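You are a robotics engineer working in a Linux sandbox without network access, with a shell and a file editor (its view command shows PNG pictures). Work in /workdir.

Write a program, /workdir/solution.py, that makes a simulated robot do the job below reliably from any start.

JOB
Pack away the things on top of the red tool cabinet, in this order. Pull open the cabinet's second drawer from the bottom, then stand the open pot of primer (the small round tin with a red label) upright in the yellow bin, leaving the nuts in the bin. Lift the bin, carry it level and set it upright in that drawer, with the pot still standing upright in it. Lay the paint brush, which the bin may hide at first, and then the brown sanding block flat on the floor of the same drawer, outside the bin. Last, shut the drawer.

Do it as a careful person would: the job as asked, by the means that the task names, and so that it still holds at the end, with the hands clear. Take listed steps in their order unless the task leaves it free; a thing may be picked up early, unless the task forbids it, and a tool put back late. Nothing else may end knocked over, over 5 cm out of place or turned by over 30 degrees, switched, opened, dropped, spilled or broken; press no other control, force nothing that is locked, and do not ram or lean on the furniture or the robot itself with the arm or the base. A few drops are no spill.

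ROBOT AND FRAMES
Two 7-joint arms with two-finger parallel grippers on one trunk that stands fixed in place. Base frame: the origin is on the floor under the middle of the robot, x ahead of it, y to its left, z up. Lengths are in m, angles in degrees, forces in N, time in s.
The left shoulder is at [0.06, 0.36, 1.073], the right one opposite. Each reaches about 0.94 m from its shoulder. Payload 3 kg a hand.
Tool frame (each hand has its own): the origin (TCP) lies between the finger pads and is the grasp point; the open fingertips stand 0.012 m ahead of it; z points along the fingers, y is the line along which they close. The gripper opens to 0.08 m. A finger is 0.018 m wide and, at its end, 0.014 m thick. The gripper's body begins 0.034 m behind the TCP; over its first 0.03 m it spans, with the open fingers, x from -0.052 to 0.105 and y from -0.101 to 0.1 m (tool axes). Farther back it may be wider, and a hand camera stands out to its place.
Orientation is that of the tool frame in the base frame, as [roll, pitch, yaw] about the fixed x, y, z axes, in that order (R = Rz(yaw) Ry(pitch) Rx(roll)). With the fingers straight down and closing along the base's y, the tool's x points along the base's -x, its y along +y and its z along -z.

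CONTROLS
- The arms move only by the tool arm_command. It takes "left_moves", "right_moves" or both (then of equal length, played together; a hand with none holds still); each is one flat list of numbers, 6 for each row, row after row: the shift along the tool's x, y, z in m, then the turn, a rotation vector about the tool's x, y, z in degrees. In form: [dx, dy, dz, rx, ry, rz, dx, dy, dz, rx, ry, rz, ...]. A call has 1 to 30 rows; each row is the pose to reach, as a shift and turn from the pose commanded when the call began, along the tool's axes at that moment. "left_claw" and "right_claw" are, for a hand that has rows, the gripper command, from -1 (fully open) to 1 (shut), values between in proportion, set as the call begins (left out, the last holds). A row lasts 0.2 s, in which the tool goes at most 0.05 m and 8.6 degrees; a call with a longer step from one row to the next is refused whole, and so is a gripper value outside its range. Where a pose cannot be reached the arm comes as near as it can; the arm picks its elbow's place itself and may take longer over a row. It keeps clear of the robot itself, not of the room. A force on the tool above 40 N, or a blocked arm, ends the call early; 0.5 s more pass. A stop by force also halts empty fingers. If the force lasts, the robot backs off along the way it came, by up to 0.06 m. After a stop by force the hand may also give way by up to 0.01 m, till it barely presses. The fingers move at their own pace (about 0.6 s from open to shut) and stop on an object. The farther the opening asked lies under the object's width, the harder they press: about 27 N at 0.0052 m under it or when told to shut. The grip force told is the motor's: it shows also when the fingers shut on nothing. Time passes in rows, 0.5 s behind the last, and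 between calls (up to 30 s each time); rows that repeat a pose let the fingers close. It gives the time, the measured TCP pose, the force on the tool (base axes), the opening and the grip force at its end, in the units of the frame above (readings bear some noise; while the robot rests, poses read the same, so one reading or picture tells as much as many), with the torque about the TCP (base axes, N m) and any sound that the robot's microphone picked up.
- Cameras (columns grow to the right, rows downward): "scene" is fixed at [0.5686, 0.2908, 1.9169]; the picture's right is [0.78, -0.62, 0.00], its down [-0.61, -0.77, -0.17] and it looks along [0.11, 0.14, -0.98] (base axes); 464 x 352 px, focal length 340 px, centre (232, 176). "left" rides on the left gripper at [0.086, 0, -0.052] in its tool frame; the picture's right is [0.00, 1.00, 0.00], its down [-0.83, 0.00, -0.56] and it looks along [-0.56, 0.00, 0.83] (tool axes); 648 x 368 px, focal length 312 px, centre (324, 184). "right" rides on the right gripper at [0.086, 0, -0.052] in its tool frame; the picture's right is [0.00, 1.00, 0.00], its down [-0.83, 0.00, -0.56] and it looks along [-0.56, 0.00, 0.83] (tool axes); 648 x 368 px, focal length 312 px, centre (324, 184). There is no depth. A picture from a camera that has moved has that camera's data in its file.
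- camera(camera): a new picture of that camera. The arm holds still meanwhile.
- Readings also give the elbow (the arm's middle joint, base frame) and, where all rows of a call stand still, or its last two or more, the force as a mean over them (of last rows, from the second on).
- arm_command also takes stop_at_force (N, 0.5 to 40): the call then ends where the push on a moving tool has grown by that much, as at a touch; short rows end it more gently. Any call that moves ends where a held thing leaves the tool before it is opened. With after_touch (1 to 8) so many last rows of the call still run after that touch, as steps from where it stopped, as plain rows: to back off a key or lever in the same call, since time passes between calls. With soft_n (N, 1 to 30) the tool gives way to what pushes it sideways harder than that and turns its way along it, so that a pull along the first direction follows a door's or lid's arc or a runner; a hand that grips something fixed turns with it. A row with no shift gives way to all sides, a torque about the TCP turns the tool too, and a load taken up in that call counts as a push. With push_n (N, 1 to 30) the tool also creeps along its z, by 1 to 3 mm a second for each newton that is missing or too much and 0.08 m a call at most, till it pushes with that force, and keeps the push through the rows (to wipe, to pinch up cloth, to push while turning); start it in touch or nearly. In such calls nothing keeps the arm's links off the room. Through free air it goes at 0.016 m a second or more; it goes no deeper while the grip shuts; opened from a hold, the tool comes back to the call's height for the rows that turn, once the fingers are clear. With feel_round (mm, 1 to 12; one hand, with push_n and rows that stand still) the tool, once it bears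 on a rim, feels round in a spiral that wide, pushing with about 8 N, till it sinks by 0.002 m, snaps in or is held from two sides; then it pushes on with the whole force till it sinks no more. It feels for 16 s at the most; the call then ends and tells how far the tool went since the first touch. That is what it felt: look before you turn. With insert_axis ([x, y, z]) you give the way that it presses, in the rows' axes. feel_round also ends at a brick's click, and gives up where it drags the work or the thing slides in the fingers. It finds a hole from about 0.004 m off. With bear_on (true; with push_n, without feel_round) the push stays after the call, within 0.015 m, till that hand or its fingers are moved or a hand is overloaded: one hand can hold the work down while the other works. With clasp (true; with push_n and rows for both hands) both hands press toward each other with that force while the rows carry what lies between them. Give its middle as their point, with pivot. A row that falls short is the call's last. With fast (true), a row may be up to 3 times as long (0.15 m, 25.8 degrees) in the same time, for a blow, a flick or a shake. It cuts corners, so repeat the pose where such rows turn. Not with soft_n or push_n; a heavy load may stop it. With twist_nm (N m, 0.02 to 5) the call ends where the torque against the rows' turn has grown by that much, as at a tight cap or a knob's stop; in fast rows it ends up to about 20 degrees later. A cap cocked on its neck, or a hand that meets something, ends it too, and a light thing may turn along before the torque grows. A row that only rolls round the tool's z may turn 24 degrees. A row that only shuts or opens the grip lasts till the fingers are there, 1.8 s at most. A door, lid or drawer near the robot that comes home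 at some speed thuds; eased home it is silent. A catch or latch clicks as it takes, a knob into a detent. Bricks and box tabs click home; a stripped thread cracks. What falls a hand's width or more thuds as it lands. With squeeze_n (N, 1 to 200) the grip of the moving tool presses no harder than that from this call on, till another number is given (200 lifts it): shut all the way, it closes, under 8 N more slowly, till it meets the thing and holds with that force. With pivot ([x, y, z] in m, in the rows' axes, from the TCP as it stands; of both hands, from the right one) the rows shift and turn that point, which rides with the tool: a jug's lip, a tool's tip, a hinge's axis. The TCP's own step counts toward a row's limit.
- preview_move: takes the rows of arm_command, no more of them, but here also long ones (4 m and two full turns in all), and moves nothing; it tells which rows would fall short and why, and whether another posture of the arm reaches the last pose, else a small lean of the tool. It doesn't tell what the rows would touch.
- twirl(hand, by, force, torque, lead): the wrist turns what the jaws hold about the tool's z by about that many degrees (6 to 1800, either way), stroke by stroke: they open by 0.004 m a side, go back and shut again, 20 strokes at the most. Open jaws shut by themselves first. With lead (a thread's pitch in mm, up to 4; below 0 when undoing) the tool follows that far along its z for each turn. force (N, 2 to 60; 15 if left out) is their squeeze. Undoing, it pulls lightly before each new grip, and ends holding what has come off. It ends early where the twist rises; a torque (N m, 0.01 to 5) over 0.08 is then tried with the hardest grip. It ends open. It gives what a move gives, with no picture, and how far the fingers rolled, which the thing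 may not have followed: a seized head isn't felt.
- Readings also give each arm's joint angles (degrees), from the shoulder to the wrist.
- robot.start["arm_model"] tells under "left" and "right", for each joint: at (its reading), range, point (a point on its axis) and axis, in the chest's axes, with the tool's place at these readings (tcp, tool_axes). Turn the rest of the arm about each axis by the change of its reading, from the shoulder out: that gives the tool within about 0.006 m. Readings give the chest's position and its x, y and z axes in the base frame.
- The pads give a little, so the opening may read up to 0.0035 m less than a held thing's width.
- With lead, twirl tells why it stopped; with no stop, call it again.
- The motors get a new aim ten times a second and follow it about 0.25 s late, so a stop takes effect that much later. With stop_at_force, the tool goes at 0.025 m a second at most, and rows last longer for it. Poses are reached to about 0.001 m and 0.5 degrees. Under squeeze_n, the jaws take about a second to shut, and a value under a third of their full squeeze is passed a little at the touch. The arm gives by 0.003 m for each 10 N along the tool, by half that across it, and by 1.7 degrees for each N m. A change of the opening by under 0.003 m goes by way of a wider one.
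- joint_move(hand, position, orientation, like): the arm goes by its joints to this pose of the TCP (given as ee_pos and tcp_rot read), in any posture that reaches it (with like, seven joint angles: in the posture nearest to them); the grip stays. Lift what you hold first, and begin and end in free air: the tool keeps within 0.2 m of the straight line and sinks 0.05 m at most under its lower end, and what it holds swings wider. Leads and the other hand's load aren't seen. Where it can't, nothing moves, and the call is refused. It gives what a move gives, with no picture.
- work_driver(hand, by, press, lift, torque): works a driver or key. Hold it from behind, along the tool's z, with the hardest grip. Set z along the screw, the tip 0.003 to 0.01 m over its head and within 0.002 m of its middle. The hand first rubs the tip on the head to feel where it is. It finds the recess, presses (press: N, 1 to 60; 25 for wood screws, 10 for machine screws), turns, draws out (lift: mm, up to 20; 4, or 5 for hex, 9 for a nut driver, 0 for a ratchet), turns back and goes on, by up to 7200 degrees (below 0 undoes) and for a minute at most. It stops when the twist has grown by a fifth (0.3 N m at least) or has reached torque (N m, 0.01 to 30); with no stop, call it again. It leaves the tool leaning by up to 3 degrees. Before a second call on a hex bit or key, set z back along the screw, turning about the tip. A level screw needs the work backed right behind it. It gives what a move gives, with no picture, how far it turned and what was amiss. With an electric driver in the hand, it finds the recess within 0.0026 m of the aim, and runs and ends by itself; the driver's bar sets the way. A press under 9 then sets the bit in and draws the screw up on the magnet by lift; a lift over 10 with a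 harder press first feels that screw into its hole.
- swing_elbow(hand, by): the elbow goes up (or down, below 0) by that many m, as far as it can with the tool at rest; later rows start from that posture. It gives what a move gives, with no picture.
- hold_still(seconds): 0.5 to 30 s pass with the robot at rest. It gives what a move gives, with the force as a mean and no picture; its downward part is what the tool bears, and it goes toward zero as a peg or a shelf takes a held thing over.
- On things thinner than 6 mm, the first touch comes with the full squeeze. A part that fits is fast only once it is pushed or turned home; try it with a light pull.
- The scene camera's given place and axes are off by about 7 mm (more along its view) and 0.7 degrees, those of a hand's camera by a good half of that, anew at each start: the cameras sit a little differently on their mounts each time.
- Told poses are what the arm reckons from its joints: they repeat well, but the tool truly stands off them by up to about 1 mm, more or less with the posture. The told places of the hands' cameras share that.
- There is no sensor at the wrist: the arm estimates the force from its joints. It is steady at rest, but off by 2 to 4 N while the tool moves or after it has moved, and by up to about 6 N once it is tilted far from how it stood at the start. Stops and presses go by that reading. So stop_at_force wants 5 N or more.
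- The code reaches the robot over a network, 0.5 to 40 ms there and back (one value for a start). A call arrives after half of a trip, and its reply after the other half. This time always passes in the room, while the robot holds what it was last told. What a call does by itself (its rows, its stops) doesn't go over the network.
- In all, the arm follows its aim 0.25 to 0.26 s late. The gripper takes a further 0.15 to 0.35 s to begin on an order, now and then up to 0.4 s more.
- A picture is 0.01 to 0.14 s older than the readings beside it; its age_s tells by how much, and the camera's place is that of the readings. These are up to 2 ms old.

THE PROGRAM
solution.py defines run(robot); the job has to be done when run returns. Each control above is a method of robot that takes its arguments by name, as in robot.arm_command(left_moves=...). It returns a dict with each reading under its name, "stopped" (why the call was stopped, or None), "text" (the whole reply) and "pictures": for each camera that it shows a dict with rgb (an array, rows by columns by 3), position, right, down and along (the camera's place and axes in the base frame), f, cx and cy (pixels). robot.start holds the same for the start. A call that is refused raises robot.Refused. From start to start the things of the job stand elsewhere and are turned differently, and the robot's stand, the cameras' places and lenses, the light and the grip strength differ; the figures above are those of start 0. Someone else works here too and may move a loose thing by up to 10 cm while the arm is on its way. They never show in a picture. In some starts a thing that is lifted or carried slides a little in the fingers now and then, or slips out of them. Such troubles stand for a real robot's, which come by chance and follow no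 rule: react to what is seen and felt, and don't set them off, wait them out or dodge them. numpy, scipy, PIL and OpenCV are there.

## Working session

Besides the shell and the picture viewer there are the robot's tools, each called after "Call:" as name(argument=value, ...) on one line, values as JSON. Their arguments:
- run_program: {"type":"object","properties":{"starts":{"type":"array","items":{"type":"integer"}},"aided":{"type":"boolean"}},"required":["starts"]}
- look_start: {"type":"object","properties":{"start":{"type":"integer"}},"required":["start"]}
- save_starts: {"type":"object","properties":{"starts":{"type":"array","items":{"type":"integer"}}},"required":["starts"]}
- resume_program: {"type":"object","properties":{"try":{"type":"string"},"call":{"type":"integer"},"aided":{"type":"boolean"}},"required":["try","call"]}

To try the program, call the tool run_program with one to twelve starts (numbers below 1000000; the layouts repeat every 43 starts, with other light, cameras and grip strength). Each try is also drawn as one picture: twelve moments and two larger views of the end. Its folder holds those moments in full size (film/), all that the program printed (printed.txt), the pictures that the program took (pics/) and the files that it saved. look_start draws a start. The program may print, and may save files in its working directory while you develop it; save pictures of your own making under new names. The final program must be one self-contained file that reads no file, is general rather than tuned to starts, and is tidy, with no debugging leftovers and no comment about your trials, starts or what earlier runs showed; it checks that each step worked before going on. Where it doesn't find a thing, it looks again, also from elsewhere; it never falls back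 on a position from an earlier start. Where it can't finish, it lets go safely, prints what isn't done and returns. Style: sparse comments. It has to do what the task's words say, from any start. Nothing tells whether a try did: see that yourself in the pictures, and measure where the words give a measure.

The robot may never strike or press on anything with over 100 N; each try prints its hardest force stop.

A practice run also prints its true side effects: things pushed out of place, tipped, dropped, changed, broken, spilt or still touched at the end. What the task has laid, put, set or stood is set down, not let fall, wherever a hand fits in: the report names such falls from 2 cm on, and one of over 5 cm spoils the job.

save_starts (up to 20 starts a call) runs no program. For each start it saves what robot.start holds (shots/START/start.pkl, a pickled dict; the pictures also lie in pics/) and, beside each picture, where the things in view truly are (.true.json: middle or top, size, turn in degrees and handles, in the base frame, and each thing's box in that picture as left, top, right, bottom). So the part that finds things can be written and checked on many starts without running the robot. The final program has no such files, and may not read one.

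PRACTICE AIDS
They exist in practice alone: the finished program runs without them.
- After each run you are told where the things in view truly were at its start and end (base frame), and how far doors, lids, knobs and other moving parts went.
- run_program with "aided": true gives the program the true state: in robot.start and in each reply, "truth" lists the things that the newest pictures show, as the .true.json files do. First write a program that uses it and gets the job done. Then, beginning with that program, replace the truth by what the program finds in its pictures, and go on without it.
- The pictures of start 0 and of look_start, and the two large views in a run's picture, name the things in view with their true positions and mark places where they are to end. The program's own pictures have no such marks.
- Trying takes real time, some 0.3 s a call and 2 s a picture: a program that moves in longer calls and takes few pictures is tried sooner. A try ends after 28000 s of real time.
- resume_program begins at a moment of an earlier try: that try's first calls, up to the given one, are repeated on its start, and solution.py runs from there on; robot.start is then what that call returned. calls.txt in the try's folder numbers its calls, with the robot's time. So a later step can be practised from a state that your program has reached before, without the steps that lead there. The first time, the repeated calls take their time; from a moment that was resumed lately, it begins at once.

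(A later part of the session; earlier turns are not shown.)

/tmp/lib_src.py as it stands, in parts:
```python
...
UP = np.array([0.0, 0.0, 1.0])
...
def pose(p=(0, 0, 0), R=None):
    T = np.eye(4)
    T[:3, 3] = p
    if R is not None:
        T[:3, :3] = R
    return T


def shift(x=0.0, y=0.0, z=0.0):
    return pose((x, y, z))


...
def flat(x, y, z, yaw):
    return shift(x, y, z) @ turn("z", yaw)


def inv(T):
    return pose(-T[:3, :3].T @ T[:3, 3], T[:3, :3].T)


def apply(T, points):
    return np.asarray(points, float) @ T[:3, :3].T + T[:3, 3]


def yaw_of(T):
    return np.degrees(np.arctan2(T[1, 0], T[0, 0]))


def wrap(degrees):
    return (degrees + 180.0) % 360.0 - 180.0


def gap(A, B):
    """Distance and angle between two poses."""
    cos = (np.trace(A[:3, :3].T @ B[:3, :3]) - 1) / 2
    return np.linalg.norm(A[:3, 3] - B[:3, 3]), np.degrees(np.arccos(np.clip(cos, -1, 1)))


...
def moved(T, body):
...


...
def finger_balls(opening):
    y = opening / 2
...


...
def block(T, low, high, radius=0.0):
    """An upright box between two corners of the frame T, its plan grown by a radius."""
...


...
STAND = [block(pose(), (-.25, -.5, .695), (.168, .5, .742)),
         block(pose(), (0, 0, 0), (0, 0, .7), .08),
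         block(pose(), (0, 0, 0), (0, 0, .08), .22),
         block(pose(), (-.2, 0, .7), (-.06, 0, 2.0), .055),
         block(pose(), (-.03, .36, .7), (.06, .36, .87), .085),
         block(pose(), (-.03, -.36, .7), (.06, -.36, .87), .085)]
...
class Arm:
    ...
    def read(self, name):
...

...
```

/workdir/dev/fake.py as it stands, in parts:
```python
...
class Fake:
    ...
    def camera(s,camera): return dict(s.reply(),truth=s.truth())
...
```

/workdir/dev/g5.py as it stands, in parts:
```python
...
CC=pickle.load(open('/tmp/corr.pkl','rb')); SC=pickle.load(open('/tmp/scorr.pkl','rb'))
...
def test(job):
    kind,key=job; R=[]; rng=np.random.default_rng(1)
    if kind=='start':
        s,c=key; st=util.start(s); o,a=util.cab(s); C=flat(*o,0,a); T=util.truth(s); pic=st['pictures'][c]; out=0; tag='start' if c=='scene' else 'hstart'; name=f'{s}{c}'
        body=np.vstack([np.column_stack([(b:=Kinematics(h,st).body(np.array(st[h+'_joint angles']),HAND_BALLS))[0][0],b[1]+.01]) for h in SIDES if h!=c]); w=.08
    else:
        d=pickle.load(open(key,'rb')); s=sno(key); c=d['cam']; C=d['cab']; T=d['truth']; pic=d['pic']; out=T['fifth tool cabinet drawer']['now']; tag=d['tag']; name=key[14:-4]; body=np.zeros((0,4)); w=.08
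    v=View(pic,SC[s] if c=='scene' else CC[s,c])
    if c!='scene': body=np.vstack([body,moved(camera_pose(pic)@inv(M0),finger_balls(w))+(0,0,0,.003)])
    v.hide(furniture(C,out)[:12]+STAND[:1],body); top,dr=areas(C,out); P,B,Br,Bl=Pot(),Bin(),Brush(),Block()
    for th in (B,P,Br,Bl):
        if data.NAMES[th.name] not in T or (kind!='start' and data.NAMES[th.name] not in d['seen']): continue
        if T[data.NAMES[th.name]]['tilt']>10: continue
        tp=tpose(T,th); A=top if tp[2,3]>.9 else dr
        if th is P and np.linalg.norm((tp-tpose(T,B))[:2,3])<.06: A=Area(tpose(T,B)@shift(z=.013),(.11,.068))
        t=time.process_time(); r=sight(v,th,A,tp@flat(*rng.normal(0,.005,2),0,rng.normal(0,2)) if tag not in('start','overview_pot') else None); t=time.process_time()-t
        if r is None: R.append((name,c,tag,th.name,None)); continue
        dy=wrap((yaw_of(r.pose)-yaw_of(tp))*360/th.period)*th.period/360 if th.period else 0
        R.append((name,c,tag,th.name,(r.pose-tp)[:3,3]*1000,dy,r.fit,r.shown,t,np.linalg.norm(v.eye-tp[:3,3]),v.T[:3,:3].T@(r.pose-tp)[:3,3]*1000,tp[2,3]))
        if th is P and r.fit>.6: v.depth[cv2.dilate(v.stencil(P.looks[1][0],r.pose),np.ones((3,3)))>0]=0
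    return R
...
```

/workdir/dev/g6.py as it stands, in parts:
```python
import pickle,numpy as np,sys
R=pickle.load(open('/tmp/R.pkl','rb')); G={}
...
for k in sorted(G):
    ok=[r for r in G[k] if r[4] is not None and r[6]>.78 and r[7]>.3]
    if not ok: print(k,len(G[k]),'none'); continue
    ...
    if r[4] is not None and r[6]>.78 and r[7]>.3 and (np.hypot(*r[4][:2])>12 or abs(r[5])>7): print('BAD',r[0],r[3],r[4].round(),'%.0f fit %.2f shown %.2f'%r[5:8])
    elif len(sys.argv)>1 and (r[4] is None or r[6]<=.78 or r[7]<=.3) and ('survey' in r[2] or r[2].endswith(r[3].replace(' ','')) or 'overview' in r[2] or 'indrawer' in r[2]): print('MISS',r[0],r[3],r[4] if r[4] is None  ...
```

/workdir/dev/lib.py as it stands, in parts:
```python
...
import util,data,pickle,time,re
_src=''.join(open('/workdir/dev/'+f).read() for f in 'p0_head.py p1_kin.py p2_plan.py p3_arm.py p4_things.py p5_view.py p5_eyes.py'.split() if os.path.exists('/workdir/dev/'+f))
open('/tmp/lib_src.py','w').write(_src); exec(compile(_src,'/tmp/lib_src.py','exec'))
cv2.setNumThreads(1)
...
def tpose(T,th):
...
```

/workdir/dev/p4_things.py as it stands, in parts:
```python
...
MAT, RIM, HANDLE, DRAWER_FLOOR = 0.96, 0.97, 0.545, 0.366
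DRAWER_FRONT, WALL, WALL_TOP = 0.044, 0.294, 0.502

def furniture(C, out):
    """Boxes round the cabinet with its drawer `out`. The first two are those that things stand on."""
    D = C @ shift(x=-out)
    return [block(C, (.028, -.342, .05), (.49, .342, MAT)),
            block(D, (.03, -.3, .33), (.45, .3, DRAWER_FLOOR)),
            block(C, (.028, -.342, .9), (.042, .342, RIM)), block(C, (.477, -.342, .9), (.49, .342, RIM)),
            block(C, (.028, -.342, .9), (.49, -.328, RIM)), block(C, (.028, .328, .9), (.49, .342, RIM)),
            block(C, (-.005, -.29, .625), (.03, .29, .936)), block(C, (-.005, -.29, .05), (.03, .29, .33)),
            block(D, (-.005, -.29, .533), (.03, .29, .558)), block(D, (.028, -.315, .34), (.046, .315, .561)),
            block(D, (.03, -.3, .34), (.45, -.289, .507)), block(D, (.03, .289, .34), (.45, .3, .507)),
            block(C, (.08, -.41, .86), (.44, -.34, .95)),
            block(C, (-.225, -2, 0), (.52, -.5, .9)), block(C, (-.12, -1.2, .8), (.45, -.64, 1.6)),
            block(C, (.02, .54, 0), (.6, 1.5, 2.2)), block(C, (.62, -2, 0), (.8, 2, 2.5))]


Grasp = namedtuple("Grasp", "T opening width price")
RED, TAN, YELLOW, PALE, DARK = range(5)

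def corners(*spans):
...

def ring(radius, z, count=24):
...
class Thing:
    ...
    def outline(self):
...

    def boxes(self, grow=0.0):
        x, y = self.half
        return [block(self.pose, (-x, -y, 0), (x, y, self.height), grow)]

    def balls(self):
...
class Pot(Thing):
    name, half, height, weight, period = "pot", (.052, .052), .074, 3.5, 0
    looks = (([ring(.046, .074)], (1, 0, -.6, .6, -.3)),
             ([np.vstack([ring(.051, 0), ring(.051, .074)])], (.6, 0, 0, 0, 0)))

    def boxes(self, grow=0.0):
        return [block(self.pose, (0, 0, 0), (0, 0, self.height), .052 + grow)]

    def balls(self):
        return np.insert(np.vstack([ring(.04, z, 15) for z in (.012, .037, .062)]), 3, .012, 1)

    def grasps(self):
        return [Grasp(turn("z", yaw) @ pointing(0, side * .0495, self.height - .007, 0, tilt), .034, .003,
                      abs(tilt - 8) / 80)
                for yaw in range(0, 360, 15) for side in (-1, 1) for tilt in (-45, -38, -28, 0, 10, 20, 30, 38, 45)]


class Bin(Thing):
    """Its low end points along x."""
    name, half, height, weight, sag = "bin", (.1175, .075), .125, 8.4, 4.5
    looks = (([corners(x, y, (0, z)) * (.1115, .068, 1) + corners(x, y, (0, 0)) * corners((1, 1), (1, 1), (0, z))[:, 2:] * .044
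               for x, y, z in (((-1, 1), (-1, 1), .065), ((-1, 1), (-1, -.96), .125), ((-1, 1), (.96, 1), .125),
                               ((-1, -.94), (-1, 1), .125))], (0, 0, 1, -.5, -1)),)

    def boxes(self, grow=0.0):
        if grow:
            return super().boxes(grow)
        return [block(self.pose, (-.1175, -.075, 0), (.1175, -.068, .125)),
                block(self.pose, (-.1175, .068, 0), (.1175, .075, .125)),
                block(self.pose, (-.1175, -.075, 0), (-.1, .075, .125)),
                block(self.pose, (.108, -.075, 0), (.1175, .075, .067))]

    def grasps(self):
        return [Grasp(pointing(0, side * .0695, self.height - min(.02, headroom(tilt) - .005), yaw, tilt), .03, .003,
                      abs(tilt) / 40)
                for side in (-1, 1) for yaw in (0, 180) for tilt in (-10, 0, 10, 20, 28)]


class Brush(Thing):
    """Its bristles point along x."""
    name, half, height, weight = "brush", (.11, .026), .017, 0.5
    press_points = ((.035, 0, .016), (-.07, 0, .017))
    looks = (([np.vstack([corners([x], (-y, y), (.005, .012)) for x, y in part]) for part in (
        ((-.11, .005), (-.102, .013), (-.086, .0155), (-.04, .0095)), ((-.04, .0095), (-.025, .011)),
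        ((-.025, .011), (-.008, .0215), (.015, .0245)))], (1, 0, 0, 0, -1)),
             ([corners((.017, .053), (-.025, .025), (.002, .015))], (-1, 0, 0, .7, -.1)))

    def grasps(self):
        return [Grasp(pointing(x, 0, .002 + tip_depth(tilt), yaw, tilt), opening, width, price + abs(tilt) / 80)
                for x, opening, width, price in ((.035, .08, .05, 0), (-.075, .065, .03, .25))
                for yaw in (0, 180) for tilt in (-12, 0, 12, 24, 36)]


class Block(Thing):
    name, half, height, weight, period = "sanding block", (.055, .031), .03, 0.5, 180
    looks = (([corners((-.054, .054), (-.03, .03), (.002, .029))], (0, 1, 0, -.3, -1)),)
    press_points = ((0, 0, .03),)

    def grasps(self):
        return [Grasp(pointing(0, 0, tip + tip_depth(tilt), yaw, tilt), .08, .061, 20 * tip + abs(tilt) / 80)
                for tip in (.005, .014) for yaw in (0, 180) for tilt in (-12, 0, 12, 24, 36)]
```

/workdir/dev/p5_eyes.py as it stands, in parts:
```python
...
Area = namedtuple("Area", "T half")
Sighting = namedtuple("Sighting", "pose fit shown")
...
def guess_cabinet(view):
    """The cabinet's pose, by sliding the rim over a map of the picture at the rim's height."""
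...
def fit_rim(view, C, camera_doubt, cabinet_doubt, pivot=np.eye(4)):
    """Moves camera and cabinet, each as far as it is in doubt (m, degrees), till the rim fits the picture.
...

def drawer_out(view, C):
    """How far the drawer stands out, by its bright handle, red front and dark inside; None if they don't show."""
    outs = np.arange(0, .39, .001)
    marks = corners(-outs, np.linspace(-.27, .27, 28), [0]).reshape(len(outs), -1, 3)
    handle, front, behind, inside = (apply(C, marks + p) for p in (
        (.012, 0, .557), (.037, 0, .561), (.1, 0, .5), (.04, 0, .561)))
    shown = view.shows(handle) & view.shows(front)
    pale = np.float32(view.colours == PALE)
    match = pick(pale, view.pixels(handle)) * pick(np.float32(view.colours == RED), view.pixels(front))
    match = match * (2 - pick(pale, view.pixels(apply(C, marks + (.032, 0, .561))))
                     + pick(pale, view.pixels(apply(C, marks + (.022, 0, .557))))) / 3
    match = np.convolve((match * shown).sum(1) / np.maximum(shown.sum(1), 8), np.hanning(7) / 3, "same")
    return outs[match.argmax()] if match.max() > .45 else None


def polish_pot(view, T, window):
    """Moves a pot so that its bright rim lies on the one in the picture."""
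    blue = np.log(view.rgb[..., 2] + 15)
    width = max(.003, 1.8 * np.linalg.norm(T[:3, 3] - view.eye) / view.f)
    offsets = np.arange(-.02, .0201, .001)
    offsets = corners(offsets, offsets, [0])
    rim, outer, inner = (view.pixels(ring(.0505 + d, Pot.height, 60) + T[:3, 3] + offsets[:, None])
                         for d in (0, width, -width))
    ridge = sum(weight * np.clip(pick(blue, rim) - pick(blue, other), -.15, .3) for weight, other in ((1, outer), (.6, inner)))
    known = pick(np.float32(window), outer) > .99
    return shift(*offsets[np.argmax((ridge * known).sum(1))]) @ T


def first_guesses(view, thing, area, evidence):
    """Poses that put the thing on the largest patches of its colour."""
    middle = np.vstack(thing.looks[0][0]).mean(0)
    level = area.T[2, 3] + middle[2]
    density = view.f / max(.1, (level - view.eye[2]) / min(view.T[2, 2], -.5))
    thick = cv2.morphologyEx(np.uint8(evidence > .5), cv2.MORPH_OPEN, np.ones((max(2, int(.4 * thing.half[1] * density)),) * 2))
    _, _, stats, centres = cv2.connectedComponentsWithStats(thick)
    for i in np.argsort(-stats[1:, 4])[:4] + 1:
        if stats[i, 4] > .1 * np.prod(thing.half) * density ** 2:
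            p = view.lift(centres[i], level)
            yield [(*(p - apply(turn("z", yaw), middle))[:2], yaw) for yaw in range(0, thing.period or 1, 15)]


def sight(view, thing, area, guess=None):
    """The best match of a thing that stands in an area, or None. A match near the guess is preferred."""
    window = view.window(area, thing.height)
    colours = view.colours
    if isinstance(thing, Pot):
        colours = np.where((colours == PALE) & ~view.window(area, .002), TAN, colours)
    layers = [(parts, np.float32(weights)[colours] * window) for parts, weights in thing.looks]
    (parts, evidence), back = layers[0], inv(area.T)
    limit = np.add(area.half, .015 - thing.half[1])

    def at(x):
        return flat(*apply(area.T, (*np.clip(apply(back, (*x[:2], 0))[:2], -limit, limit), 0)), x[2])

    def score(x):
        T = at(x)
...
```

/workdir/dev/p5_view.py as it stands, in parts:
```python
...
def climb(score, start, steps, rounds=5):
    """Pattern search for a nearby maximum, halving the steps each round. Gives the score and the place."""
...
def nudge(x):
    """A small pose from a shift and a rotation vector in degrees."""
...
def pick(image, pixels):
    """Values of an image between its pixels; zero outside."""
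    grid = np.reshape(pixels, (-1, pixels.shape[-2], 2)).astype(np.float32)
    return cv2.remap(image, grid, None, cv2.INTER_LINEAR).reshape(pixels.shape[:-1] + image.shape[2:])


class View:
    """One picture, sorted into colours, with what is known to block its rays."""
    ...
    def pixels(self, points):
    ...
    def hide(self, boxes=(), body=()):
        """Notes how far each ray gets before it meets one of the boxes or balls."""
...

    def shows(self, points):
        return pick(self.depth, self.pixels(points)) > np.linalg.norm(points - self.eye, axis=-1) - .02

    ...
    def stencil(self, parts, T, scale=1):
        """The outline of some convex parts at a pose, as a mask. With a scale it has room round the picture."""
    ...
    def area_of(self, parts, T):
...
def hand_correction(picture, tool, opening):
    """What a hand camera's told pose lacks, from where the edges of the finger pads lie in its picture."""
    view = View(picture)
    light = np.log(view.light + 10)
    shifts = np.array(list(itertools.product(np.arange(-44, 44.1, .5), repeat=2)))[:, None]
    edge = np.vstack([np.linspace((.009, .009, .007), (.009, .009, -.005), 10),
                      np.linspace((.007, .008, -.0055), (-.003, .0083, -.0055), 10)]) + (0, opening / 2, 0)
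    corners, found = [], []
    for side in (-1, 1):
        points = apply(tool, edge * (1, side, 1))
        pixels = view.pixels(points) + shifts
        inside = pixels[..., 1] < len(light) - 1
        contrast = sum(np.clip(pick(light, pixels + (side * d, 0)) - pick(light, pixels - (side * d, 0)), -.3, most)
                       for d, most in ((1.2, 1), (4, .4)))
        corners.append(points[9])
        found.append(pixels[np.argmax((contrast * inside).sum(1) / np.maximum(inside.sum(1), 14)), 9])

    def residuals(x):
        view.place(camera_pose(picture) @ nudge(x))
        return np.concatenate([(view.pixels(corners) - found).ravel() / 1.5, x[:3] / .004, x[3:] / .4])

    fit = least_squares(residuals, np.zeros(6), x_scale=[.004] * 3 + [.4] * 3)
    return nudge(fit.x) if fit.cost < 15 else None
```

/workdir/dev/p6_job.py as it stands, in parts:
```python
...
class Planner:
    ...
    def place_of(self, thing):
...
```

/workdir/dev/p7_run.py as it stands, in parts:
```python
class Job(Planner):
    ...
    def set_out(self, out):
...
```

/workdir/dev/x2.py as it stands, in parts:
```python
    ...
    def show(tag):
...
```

```bash
cd /workdir; grep -h SURVEY runs/018_start*/log.txt | awk '{print $3,$5}' | uniq | awk '{printf "%s/%s  ",$1,$2}'; echo; cd dev; python3 - <<'E'
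s=open('p4_things.py').read()
old=s[s.index("    looks = (([corners(x, y, (0, z))"):s.index("    def boxes(self, grow=0.0):\n        if grow:")]
new='''    looks = (([np.vstack([corners(x, y, [0]) * (.113, .0715, 0), corners(x, y, [z]) * (.113 + z / 28, .0715 + z / 42, 1)])
               for x, y, z in (((-1, 1), (-1, 1), .07), ((-1, 1), (-1, -.95), .125), ((-1, 1), (.95, 1), .125),
                               ((-1, -.94), (-1, 1), .125))], (0, 0, 1, -.5, -1)),)

'''
s=s.replace(old,new).replace("(.1175, .075, .067))]","(.1175, .075, .072))]")
s=s.replace('''((-.11, .005), (-.102, .013), (-.086, .0155), (-.04, .0095)), ((-.04, .0095), (-.025, .011)),
        ((-.025, .011), (-.008, .0215), (.015, .0245)))]''','''((-.111, .005), (-.102, .013), (-.086, .0165), (-.04, .0105)), ((-.04, .0105), (-.025, .0115)),
        ((-.025, .0115), (-.0065, .02), (.0165, .0245)))]''').replace("corners((.017, .053)","corners((.018, .054)")
s=s.replace("corners((-.054, .054), (-.03, .03), (.002, .029))","corners((-.0545, .0545), (-.0305, .0305), (.003, .028))")
s=s.replace("(.6, 0, 0, 0, 0)))","(1.5, 0, 0, 0, 0)))")
open('p4_things.py','w').write(s)

s=open('p5_eyes.py').read()
old=s[s.index("def drawer_out"):s.index("def first_guesses")]
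new='''def drawer_out(view, C):
    """How far the drawer stands out, by its bright handle and red front; None if they don't show."""
    outs = np.arange(0, .39, .001)
    marks = corners(-outs, np.linspace(-.27, .27, 28), [.559]).reshape(len(outs), -1, 3)

    def share(colour, x):
        return pick(np.float32(view.colours == colour), view.pixels(apply(C, marks + (x, 0, 0))))

    shown = view.shows(apply(C, marks)) & view.shows(apply(C, marks + (.04, 0, 0)))
    match = share(PALE, .012) * share(RED, .037) * (2 + share(PALE, .025) - share(PALE, .033)) / 3
    match = np.convolve((match * shown).sum(1) / np.maximum(shown.sum(1), 8), np.hanning(7) / 3, "same")
    return outs[match.argmax()] if match.max() > .45 else None


def polish_pot(view, T, window):
    """Moves a pot so that its bright rim lies on the one in the picture."""
    blue, known = np.log(view.rgb[..., 2] + 15), np.float32(window)
    distance = np.linalg.norm(T[:3, 3] - view.eye)
    width = max(.0025, 1.8 * distance / view.f)
    rings = [ring(.0505 + d, Pot.height, 60) + T[:3, 3] for d in (0, width, -width)]

    def ridge(offsets):
        rim, outer, inner = (view.pixels(points + offsets[..., None, :]) for points in rings)
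        steps = [np.clip(pick(blue, rim) - pick(blue, other), -.15, .3) for other in (outer, inner)]
        return ((steps[0] + .6 * steps[1]) * (pick(known, outer) > .99)).sum(-1)

    offsets = np.arange(-.033, .034, .0015)
    offsets = corners(offsets, offsets, (-.003, 0, .003) if distance < .4 else [0])
    offset = offsets[np.argmax(ridge(offsets) - 150 * np.linalg.norm(offsets, axis=1))]
    offset = climb(ridge, offset, (.001, .001, .001 * (distance < .4)), 2)[1]
    return shift(*offset[:2]) @ T


'''
s=s.replace(old,new)
old=s[s.index("def sight("):]
new='''def evidence_for(view, thing, area):
    """The pixels that can show the thing in an area, and for each of its looks what each pixel says."""
    window, colours = view.window(area, thing.height), view.colours
    if isinstance(thing, Pot):
        colours = np.where((colours == PALE) & ~view.window(area, .002), TAN, colours)
    return window, [np.float32(weights)[colours] * window for _, weights in thing.looks]


def sight(view, thing, area, guess=None):
    """The best match of a thing that stands in an area. One that is turned like the guess is preferred."""
    window, evidence = evidence_for(view, thing, area)
    back, limit = inv(area.T), np.add(area.half, .015 - thing.half[1])

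    def at(x):
        return flat(*apply(area.T, (*np.clip(apply(back, (*x[:2], 0))[:2], -limit, limit), 0)), x[2])

    def score(x):
        T = at(x)
        total = sum(view.total(image, parts, T) for image, (parts, _) in zip(evidence, thing.looks))
        if guess is not None and abs(wrap(x[2] - yaw_of(guess))) < 45:
            total *= 1 + .05 * np.linalg.norm(T[:3, 3] - view.eye)
        return total - 1e3 * np.hypot(*T[:2, 3] - x[:2])

    steps = np.array([.016, .016, 8 if thing.period else 0])
    matches = [climb(score, x, steps, 3) for turned in first_guesses(view, thing, area, evidence[0], guess)
               for x in sorted(turned, key=score)[-4:]]
    matches = [climb(score, x, steps / 6, 3) for _, x in sorted(matches, key=lambda m: m[0])[-2:]]
    if guess is not None:
        matches.append(climb(score, (*guess[:2, 3], yaw_of(guess)), steps / 3, 4))
    best, x = max(matches, key=lambda m: m[0], default=(0, None))
    if best <= 0:
        return Sighting(None, 0, 0)
    T = polish_pot(view, at(x), window) if isinstance(thing, Pot) else at(x)
    parts, whole = thing.looks[0][0], view.stencil(thing.outline(), T)
    halo = 2 * int(.012 * view.f / np.linalg.norm(T[:3, 3] - view.eye)) + 3
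    inside = view.stencil(parts, T)
    around = cv2.dilate(whole, np.ones((halo, halo))) - cv2.dilate(whole, np.ones((3, 3)))
    good, bad, stray = ((evidence[0] * mask).clip(0).sum() for mask in (inside, -1.0 * inside, around))
    return Sighting(T, good / (good + bad + stray + 1), good / view.area_of(parts, T))


def absent(view, thing, area):
    """Whether the picture plainly shows that a thing is not where it was."""
    parts = thing.looks[0][0]
    against = np.float32(evidence_for(view, thing, area)[1][0] < 0)
    return view.total(against, parts, thing.pose) > .5 * view.area_of(parts, thing.pose)


class Eyes:
    """Keeps what a job knows of the room in step with the pictures."""

    def __init__(self, job):
        self.job = job
        self.corrections = {"scene": np.eye(4)}
        for arm in job.arms:
            picture = self.picture(arm.side)
            self.corrections[arm.side] = hand_correction(picture, arm.T, arm.opening)

    def picture(self, camera):
        return self.job.robot.camera(camera=camera)["pictures"][camera]

    def view(self, camera):
        view = View(self.picture(camera), self.corrections[camera])
        SHOT(self, camera, view)
        for arm in self.job.arms:
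            body = moved(arm.T, finger_balls(arm.opening)) if arm.side == camera else arm.body()
            view.hide(body=body + (0, 0, 0, .003 if arm.side == camera else .012))
        return view

    def find_cabinet(self):
        """A first, rough place of the cabinet from the scene camera. Tells whether it was found."""
        view = self.view("scene")
        _, self.job.cabinet, sides = fit_rim(view, guess_cabinet(view), (.007, .7), (.05, 5))
        return np.sort(sides)[1] > .15

    def measure_cabinet(self, arm):
        """Its exact place from a hand camera above it; the scene camera is then set to agree."""
        view = self.view(arm.side)
        change, C, sides = fit_rim(view, self.job.cabinet, (.0007, .3), (.03, 3), pose(inv(arm.mount)[:3, 3]))
        if min(sides[:2].max(), sides[2:].max()) < .4 or gap(C, self.job.cabinet)[0] > .05:
            return False
        self.job.cabinet = C
        self.corrections[arm.side] = self.corrections[arm.side] @ change
        self.update(view, self.job.things)
        return True

    def align_scene(self):
        view = self.view("scene")
        change, _, sides = fit_rim(view, self.job.cabinet, (.007, .7), (.0005, .05))
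        if np.sort(sides)[1] > .15:
            self.corrections["scene"] = self.corrections["scene"] @ change

    def areas(self, thing):
        job, areas = self.job, {}
        areas["top"] = Area(job.cabinet @ shift(.26, 0, MAT), (.216, .326))
        if job.out > .15:
            areas["drawer"] = Area(job.cabinet @ shift((DRAWER_FRONT + .06 - job.out) / 2, 0, DRAWER_FLOOR),
                                   ((job.out + .06 - DRAWER_FRONT) / 2, .285))
        if thing is job.pot and job.bin.pose is not None:
            areas["bin"] = Area(job.bin.pose @ shift(z=NUTS), (.11, .068))
        return areas

    def follow(self, view, thing):
        """Moves a thing to where the view shows it, or forgets it if it is gone. Tells whether it was seen."""
        job, before = self.job, thing.pose
        areas, place, seen = self.areas(thing), job.place_of(thing), []
        for name, area in areas.items():
            sighting = sight(view, thing, area, before if name == place else None)
            if sighting.pose is not None:
                expected = name == place and np.linalg.norm((sighting.pose - before)[:3, 3]) < .03
                if sighting.fit > (.7 if expected else .84) and sighting.shown > (.18 if expected else .4):
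                    seen.append((expected, name == "bin", sighting.fit * sighting.shown ** .3, sighting))
        if not seen:
            if place in areas and absent(view, thing, areas[place]):
                job.put(thing, None)
            return False
        T, _, shown = max(seen, key=lambda s: s[:3])[3]
        error = .007 * np.linalg.norm(T[:3, 3] - view.eye) / np.sqrt(shown)
        if before is not None:
            spin = wrap((yaw_of(T) - yaw_of(before)) * 360 / thing.period) * thing.period / 360 if thing.period else 0
            T = flat(*T[:3, 3], yaw_of(before) + spin)
            if error > 1.5 * thing.error and gap(T, before)[0] + np.radians(abs(spin)) * thing.half[0] < 2 * error:
                return True
        job.put(thing, T, error)
        return True

    def update(self, view, things):
        """Follows some things in a view. Gives those that were seen."""
        job, seen = self.job, []
        fixed = furniture(job.cabinet, job.out)
        view.hide(fixed[:1] + fixed[6:8] + STAND)
        out = drawer_out(view, job.cabinet)
        if out is not None and abs(out - job.out) > .004 + .008 * (view.eye[2] - HANDLE):
            job.set_out(out)
        view.hide(furniture(job.cabinet, job.out)[8:12])
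        rim = view.stencil([corners(*spans, (MAT, RIM)) for spans in (
            ((.02, .046), (-.35, .35)), ((.475, .5), (-.35, .35)), ((.02, .5), (-.35, -.324)), ((.02, .5), (.324, .35)))],
            job.cabinet)
        view.colours = np.where(rim & (view.colours == RED), UNSURE, view.colours)
        for thing in (job.bin, job.pot, job.block, job.brush):
            if thing in things and self.follow(view, thing):
                seen.append(thing)
            if thing is job.bin and thing.pose is not None:
                view.hide(thing.boxes())
            if thing is job.pot and thing.pose is not None:
                view.cover(thing, thing.pose)
        CHECK(self, view, things, seen)
        return seen

    def survey(self, camera="scene", things=None):
        return self.update(self.view(camera), things or self.job.things)

    def look_past(self, arm, held, T):
        """A look with the hand camera past a thing that is held at the pose T."""
        view = self.view(arm.side)
        view.cover(held, T)
        return self.update(view, [t for t in self.job.things if t is not held and not self.job.rides(t, held)])
'''
s=s.replace(old,new)
s=s.replace("def first_guesses(view, thing, area, evidence):","def first_guesses(view, thing, area, evidence, guess):")
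s=s.replace("def first_guesses(view, thing, area, evidence, guess):","def first_guesses(view, thing, area, evidence):").replace("evidence[0], guess)","evidence[0])")
s=s.replace("~view.window(area, .002), TAN, colours)","~view.window(area, .002), UNSURE, colours)").replace("np.float32(weights)[colours]","np.float32([*weights, 0])[colours]")
open('p5_eyes.py','w').write(s)

s=open('p4_things.py').read()
s=s.replace("RED, TAN, YELLOW, PALE, DARK = range(5)","RED, TAN, YELLOW, PALE, DARK, UNSURE = range(6)")
s=s.replace("DRAWER_FRONT, WALL, WALL_TOP = 0.044, 0.294, 0.502","DRAWER_FRONT, WALL, WALL_TOP, NUTS = 0.044, 0.2985, 0.502, 0.013")
s=s.replace("block(D, (.03, -.3, .34), (.45, -.289, .507)), block(D, (.03, .289, .34), (.45, .3, .507))","block(D, (.03, -.306, .34), (.45, -.291, .507)), block(D, (.03, .291, .34), (.45, .306, .507))")
open('p4_things.py','w').write(s)
s=open('p5_view.py').read()
s=s.replace('''    def shows(self, points):''','''    def cover(self, thing, T):
        margin = 2 * int(.004 * self.f / np.linalg.norm(apply(T, UP * thing.height) - self.eye)) + 3
        self.depth[cv2.dilate(self.stencil([thing.balls()[:, :3]] + thing.outline(), T), np.ones((margin, margin))) > 0] = 0

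    def shows(self, points):''')
s=s.replace("return nudge(fit.x) if fit.cost < 15 else None","return nudge(fit.x) if fit.cost < 15 else np.eye(4)")
s=s.replace('''    grid = np.reshape(pixels, (-1, pixels.shape[-2], 2)).astype(np.float32)
''','''    grid = np.reshape(pixels, (-1, pixels.shape[-2], 2)).astype(np.float32)
''')
open('p5_view.py','w').write(s)
s=open('g5.py').read()
s=s.replace("if r is None:","if r.pose is None:").replace("top,dr=areas(C,out);","top,dr=areas(C,out); DO=drawer_out((lambda w:(w.hide(furniture(C,out)[:1]+furniture(C,out)[6:8]+STAND,body),w)[1])(View(pic,SC[s] if c=='scene' else CC[s,c])),C); R.append((name,c,tag,'OUT',DO,out)); v.colours=np.where(v.stencil([corners(*spans, (MAT, RIM)) for spans in (((.02, .046), (-.35, .35)), ((.475, .5), (-.35, .35)), ((.02, .5), (-.35, -.324)), ((.02, .5), (.324, .35)))],C)&(v.colours==RED),UNSURE,v.colours);")
s=s.replace("        if th is P and r.fit>.6: v.depth[cv2.dilate(v.stencil(P.looks[1][0],r.pose),np.ones((3,3)))>0]=0","")
s=s.replace("        if data.NAMES[th.name] not in T or","        if th is P and 'nut bin' in T: B.pose=tpose(T,B); v.hide(B.boxes())\n        if th is Br and 'primer pot' in T: v.cover(P,tpose(T,P))\n        if data.NAMES[th.name] not in T or")
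open('g5.py','w').write(s)
s=open('g6.py').read()
s=s.replace("G={}","G={}\nO=[r for r in R if r[3]=='OUT']; R=[r for r in R if r[3]!='OUT']\nprint('OUT',[(r[0][-22:],r[4],r[5]) for r in O if r[4] is not None and abs(r[4]-r[5])>.01],'none:',[(r[0][-22:],r[5]) for r in O if r[4] is None and r[5]>.05 and re.search('survey|indrawer',r[0])],np.percentile([r[4]-r[5] for r in O if r[4] is not None],[0,10,50,90,100]))").replace("import pickle,","import re,pickle,").replace("r[6]>.78","r[6]>(.84 if 'start' in r[2] or 'overview' in r[2] else .7)").replace("r[6]<=.78","r[6]<=.7").replace("r[7]>.3","r[7]>(.4 if 'start' in r[2] or 'overview' in r[2] else .18)").replace("r[7]<=.3","r[7]<=.18")
open('g6.py','w').write(s)
E
time python3 g5.py; python3 g6.py 1
```

```text
OUT [('0right', np.float64(0.069), 0), ('1right', np.float64(0.10200000000000001), 0), ('3scene', np.float64(0.056), 0), ('3left', np.float64(0.06), 0), ('3right', np.float64(0.10400000000000001), 0), ('6left', np.float64(0.058), 0), ('7left', np.float64(0.069), 0), ('9left', np.float64(0.05), 0), ('11right', np.float64(0.052000000000000005), 0), ('13right', np.float64(0.055), 0), ('14right', np.float64(0.059000000000000004), 0), ('15right', np.float64(0.062), 0), ('17left', np.float64(0.108), 0), ('19right', np.float64(0.082), 0), ('21left', np.float64(0.05), 0), ('22scene', np.float64(0.051000000000000004), 0), ('22left', np.float64(0.049), 0), ('22right', np.float64(0.1), 0), ('25scene', np.float64(0.05), 0), ('26left', np.float64(0.053), 0), ('27right', np.float64(0.066), 0), ('28left', np.float64(0.098), 0), ('30left', np.float64(0.10200000000000001), 0), ('32right', np.float64(0.113), 0), ('34right', np.float64(0.076), 0), ('35left', np.float64(0.044), 0), ('36left', np.float64(0.11), 0), ('38scene', np.float64(0.053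), 0), ('39left', np.float64(0.047), 0), ('43right', np.float64(0.076), 0), ('44right', np.float64(0.11), 0), ('45right', np.float64(0.056), 0), ('46left', np.float64(0.049), 0), ('46right', np.float64(0.151), 0), ('47left', np.float64(0.059000000000000004), 0), ('48left', np.float64(0.056), 0), ('49right', np.float64(0.062), 0), ('50left', np.float64(0.061), 0), ('53left', np.float64(0.05), 0), ('54right', np.float64(0.045), 0), ('56right', np.float64(0.106), 0), ('57right', np.float64(0.061), 0), ('58right', np.float64(0.055), 0), ('36/d093_left_hover_bin', np.float64(0.358), 0.3697)] none: [('d247_left_indrawer_pot', 0.369), ('d319_left_indrawer_pot', 0.3745), ('246_right_indrawer_pot', 0.369), ('233_right_indrawer_pot', 0.3706)] [-0.0117  -0.00893 -0.0011   0.0986   0.151  ]
('bin', 'hover') 3/20 err 2.7 max 4.3 yaw 0.7 max 1.3 fit 0.99 min 0.97 shown 0.29 t 0.3 cam [ 1.9 -1.7 -1.3]
('bin', 'hover*') 9/9 err 2.0 max 15.5 yaw 0.3 max 1.0 fit 0.92 min 0.89 shown 0.39 t 0.4 cam [-0.6  1.2  0.2]
('bin', 'hstart') 100/120 err 2.5 max 7.5 yaw 0.3 max 2.3 fit 0.99 min 0.92 shown 0.68 t 0.3 cam [ 0.3 -0.9 -1.2]
('bin', 'indrawer-dr') 3/3 err 2.6 max 3.9 yaw 0.0 max 0.7 fit 0.94 min 0.94 shown 0.79 t 0.3 cam [-0.6 -1.9  0.2]
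('bin', 'overview') 6/6 err 3.8 max 5.3 yaw 0.3 max 0.7 fit 0.96 min 0.96 shown 0.92 t 0.3 cam [-0.2 -3.3 -0.5]
('bin', 'start') 60/60 err 2.0 max 15.7 yaw 0.7 max 180.0 fit 0.97 min 0.93 shown 0.89 t 0.2 cam [ 0.6 -0.7 -0.3]
('bin', 'survey') 32/35 err 1.9 max 4.3 yaw 0.7 max 2.0 fit 0.97 min 0.94 shown 0.89 t 0.2 cam [-0.4 -0.6 -0.3]
('bin', 'survey-dr') 19/19 err 2.0 max 4.8 yaw 0.7 max 1.3 fit 0.83 min 0.74 shown 0.62 t 0.3 cam [1.2 0.6 0.3]
('brush', 'hover') 6/21 err 7.8 max 335.1 yaw 1.4 max 15.0 fit 0.94 min 0.90 shown 0.26 t 0.2 cam [-1.5  6.3  3.7]
('brush', 'hover*') 8/8 err 1.8 max 6.3 yaw 0.4 max 0.7 fit 0.96 min 0.92 shown 0.79 t 0.2 cam [-0.7  0.7 -0.3]
('brush', 'hstart') 32/120 err 5.2 max 14.6 yaw 1.0 max 5.0 fit 0.98 min 0.90 shown 0.76 t 0.2 cam [-0.2 -0.2 -0.7]
('brush', 'indrawer-dr') 3/3 err 5.5 max 7.3 yaw 0.7 max 0.7 fit 0.98 min 0.97 shown 0.89 t 0.2 cam [-1.1 -4.4 -0.5]
('brush', 'overview') 6/6 err 4.5 max 9.0 yaw 0.7 max 1.0 fit 0.98 min 0.93 shown 0.88 t 0.2 cam [-0.6 -2.1 -0.5]
('brush', 'start') 58/60 err 3.2 max 7.4 yaw 0.7 max 3.0 fit 0.99 min 0.96 shown 0.76 t 0.1 cam [-1.  -1.3 -0.2]
('brush', 'survey') 40/41 err 3.4 max 7.8 yaw 0.7 max 2.0 fit 0.99 min 0.97 shown 0.77 t 0.1 cam [ 1.2 -0.4 -0.4]
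('brush', 'survey-dr') 9/9 err 5.4 max 8.7 yaw 0.7 max 2.1 fit 0.99 min 0.98 shown 0.73 t 0.2 cam [ 0.5  2.8 -1.3]
('pot', 'hover') 9/20 err 1.7 max 328.1 yaw 0.0 max 0.0 fit 0.98 min 0.85 shown 0.86 t 0.4 cam [-0.3 -0.4 -0.8]
('pot', 'hover*') 9/9 err 0.9 max 4.0 yaw 0.0 max 0.0 fit 0.99 min 0.78 shown 0.92 t 0.4 cam [-0.3 -0.6 -0.3]
('pot', 'hstart') 42/120 err 3.5 max 130.0 yaw 0.0 max 0.0 fit 0.91 min 0.85 shown 0.66 t 0.3 cam [ 0.2 -1.9 -1.3]
('pot', 'indrawer-dr') 3/3 err 4.7 max 8.0 yaw 0.0 max 0.0 fit 0.99 min 0.98 shown 0.94 t 0.3 cam [-1.1 -1.6 -1.9]
('pot', 'overview') 6/6 err 3.2 max 5.1 yaw 0.0 max 0.0 fit 1.00 min 0.99 shown 0.77 t 0.3 cam [-0.4 -3.  -0. ]
('pot', 'start') 56/60 err 1.2 max 3.3 yaw 0.0 max 0.0 fit 0.99 min 0.96 shown 0.79 t 0.2 cam [-0.2 -0.9  0.3]
('pot', 'survey') 32/34 err 1.6 max 3.0 yaw 0.0 max 0.0 fit 0.99 min 0.94 shown 0.84 t 0.2 cam [-0.2 -0.7  0.2]
('pot', 'survey-dr') 15/19 err 8.2 max 9.4 yaw 0.0 max 0.0 fit 0.91 min 0.87 shown 0.44 t 0.3 cam [-1.6  4.6 -2.4]
('sanding block', 'hover') 12/33 err 1.9 max 7.5 yaw 0.4 max 5.1 fit 0.99 min 0.92 shown 0.80 t 0.2 cam [0.1 0.8 0.1]
('sanding block', 'hstart') 66/120 err 3.0 max 20.3 yaw 0.6 max 6.4 fit 0.97 min 0.85 shown 0.89 t 0.2 cam [-0.   0.4  0.3]
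('sanding block', 'indrawer-dr') 4/4 err 5.3 max 5.7 yaw 0.5 max 0.8 fit 0.91 min 0.81 shown 0.86 t 0.2 cam [-3.6 -0.   0. ]
('sanding block', 'overview') 6/6 err 2.4 max 7.7 yaw 1.0 max 2.0 fit 0.99 min 0.90 shown 0.92 t 0.1 cam [-0.2 -1.  -0. ]
('sanding block', 'start') 53/60 err 2.9 max 8.3 yaw 1.0 max 4.7 fit 0.98 min 0.90 shown 0.84 t 0.1 cam [-1.2 -2.4  0.9]
('sanding block', 'survey') 47/49 err 2.4 max 4.2 yaw 0.7 max 2.4 fit 0.99 min 0.98 shown 0.88 t 0.1 cam [-0.4 -1.4  0.6]
('sanding block', 'survey-dr') 9/9 err 2.5 max 20.2 yaw 0.6 max 2.0 fit 0.98 min 0.75 shown 0.77 t 0.1 cam [-0.4  0.1 -0. ]
BAD 1scene bin [ 7. -5.  0.] -179 fit 0.94 shown 0.87
BAD 1left pot [-88.  31.   0.] 0 fit 0.91 shown 0.54
BAD 3right pot [-97. -82.   0.] 0 fit 0.93 shown 0.86
BAD 5scene bin [  4. -15.   0.] -177 fit 0.94 shown 0.46
BAD 5right pot [-78.   5.   0.] 0 fit 0.92 shown 0.75
BAD 16right pot [-43. -11.   0.] 0 fit 0.88 shown 0.56
BAD 17left sanding block [19.  7.  0.] 0 fit 0.93 shown 0.61
BAD 22left pot [-100.   -2.    0.] 0 fit 0.86 shown 0.70
BAD 25right pot [-44.   0.   0.] 0 fit 0.85 shown 0.53
BAD 29right sanding block [12. 10.  0.] 5 fit 0.88 shown 0.66
BAD 30scene bin [ 1. -8.  0.] -180 fit 0.95 shown 0.88
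BAD 33left pot [-30.  45.   0.] 0 fit 0.91 shown 0.44
BAD 35scene bin [-1. -5.  0.] -179 fit 0.95 shown 0.84
BAD 35right sanding block [11.  8.  0.] 0 fit 0.99 shown 0.90
BAD 36left pot [-38.  40.   0.] 0 fit 0.88 shown 0.41
BAD 37right pot [-83.  -0.   0.] 0 fit 0.92 shown 0.75
BAD 41scene bin [0. 0. 0.] -179 fit 0.97 shown 0.87
BAD 41left brush [-14.   3.   0.] -0 fit 0.98 shown 0.77
BAD 48scene bin [ 2. -5.  0.] -179 fit 0.94 shown 0.77
BAD 48right pot [-62.   7.   0.] 0 fit 0.95 shown 0.76
BAD 54scene bin [ 1. -4.  0.] -180 fit 0.96 shown 0.88
BAD 54right brush [12.  6.  0.] 1 fit 0.95 shown 0.60
BAD 55scene bin [ 2. -3.  0.] -179 fit 0.98 shown 0.73
BAD 57right pot [-127.  -30.    0.] 0 fit 0.98 shown 0.52
BAD 58left sanding block [ 6. 11.  0.] -4 fit 0.87 shown 0.77
BAD 017_start36/d213_scene_survey sanding block [-20.   3.   0.] -2 fit 0.75 shown 0.41
MISS 017_start36/d241_scene_survey bin None
MISS 017_start36/d241_scene_survey pot None
BAD 018_start0/d064_left_hover_pot brush [ 273. -195.    0.] -15 fit 0.90 shown 0.32
MISS 018_start0/d268_scene_survey bin None
MISS 018_start0/d268_scene_survey pot None
BAD 018_start14/d067_left_hover_bin bin [ 12. -10.   0.] 0 fit 0.98 shown 0.63
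BAD 018_start14/d067_left_hover_bin pot [-141.  296.    0.] 0 fit 0.85 shown 0.18
BAD 018_start14/d162_left_hover_bin brush [  5. -11.   0.] 1 fit 0.90 shown 0.21
BAD 018_start14/d180_left_hover_bin brush [  8. -12.   0.] 3 fit 0.93 shown 0.20
MISS 018_start14/d347_scene_survey sanding block None
MISS 018_start2/d135_scene_survey pot (array([ 6., -2.,  2.]), '0 fit 0.34 shown 0.11')
MISS 018_start2/d156_scene_survey pot (array([ 6., -2.,  2.]), '0 fit 0.30 shown 0.09')
MISS 018_start2/d202_scene_survey pot (array([ 7., -2.,  2.]), '0 fit 0.36 shown 0.12')
MISS 018_start2/d241_scene_survey pot (array([ 7., -2.,  2.]), '0 fit 0.34 shown 0.11')
MISS 018_start2/d304_scene_survey bin None
MISS 018_start2/d304_scene_survey sanding block None
MISS 018_start27/d321_scene_survey brush Nonegrep: runs/018_start*/log.txt: No such file or directory

real	2m26.446s
user	4m26.807s
sys	0m17.074s
```

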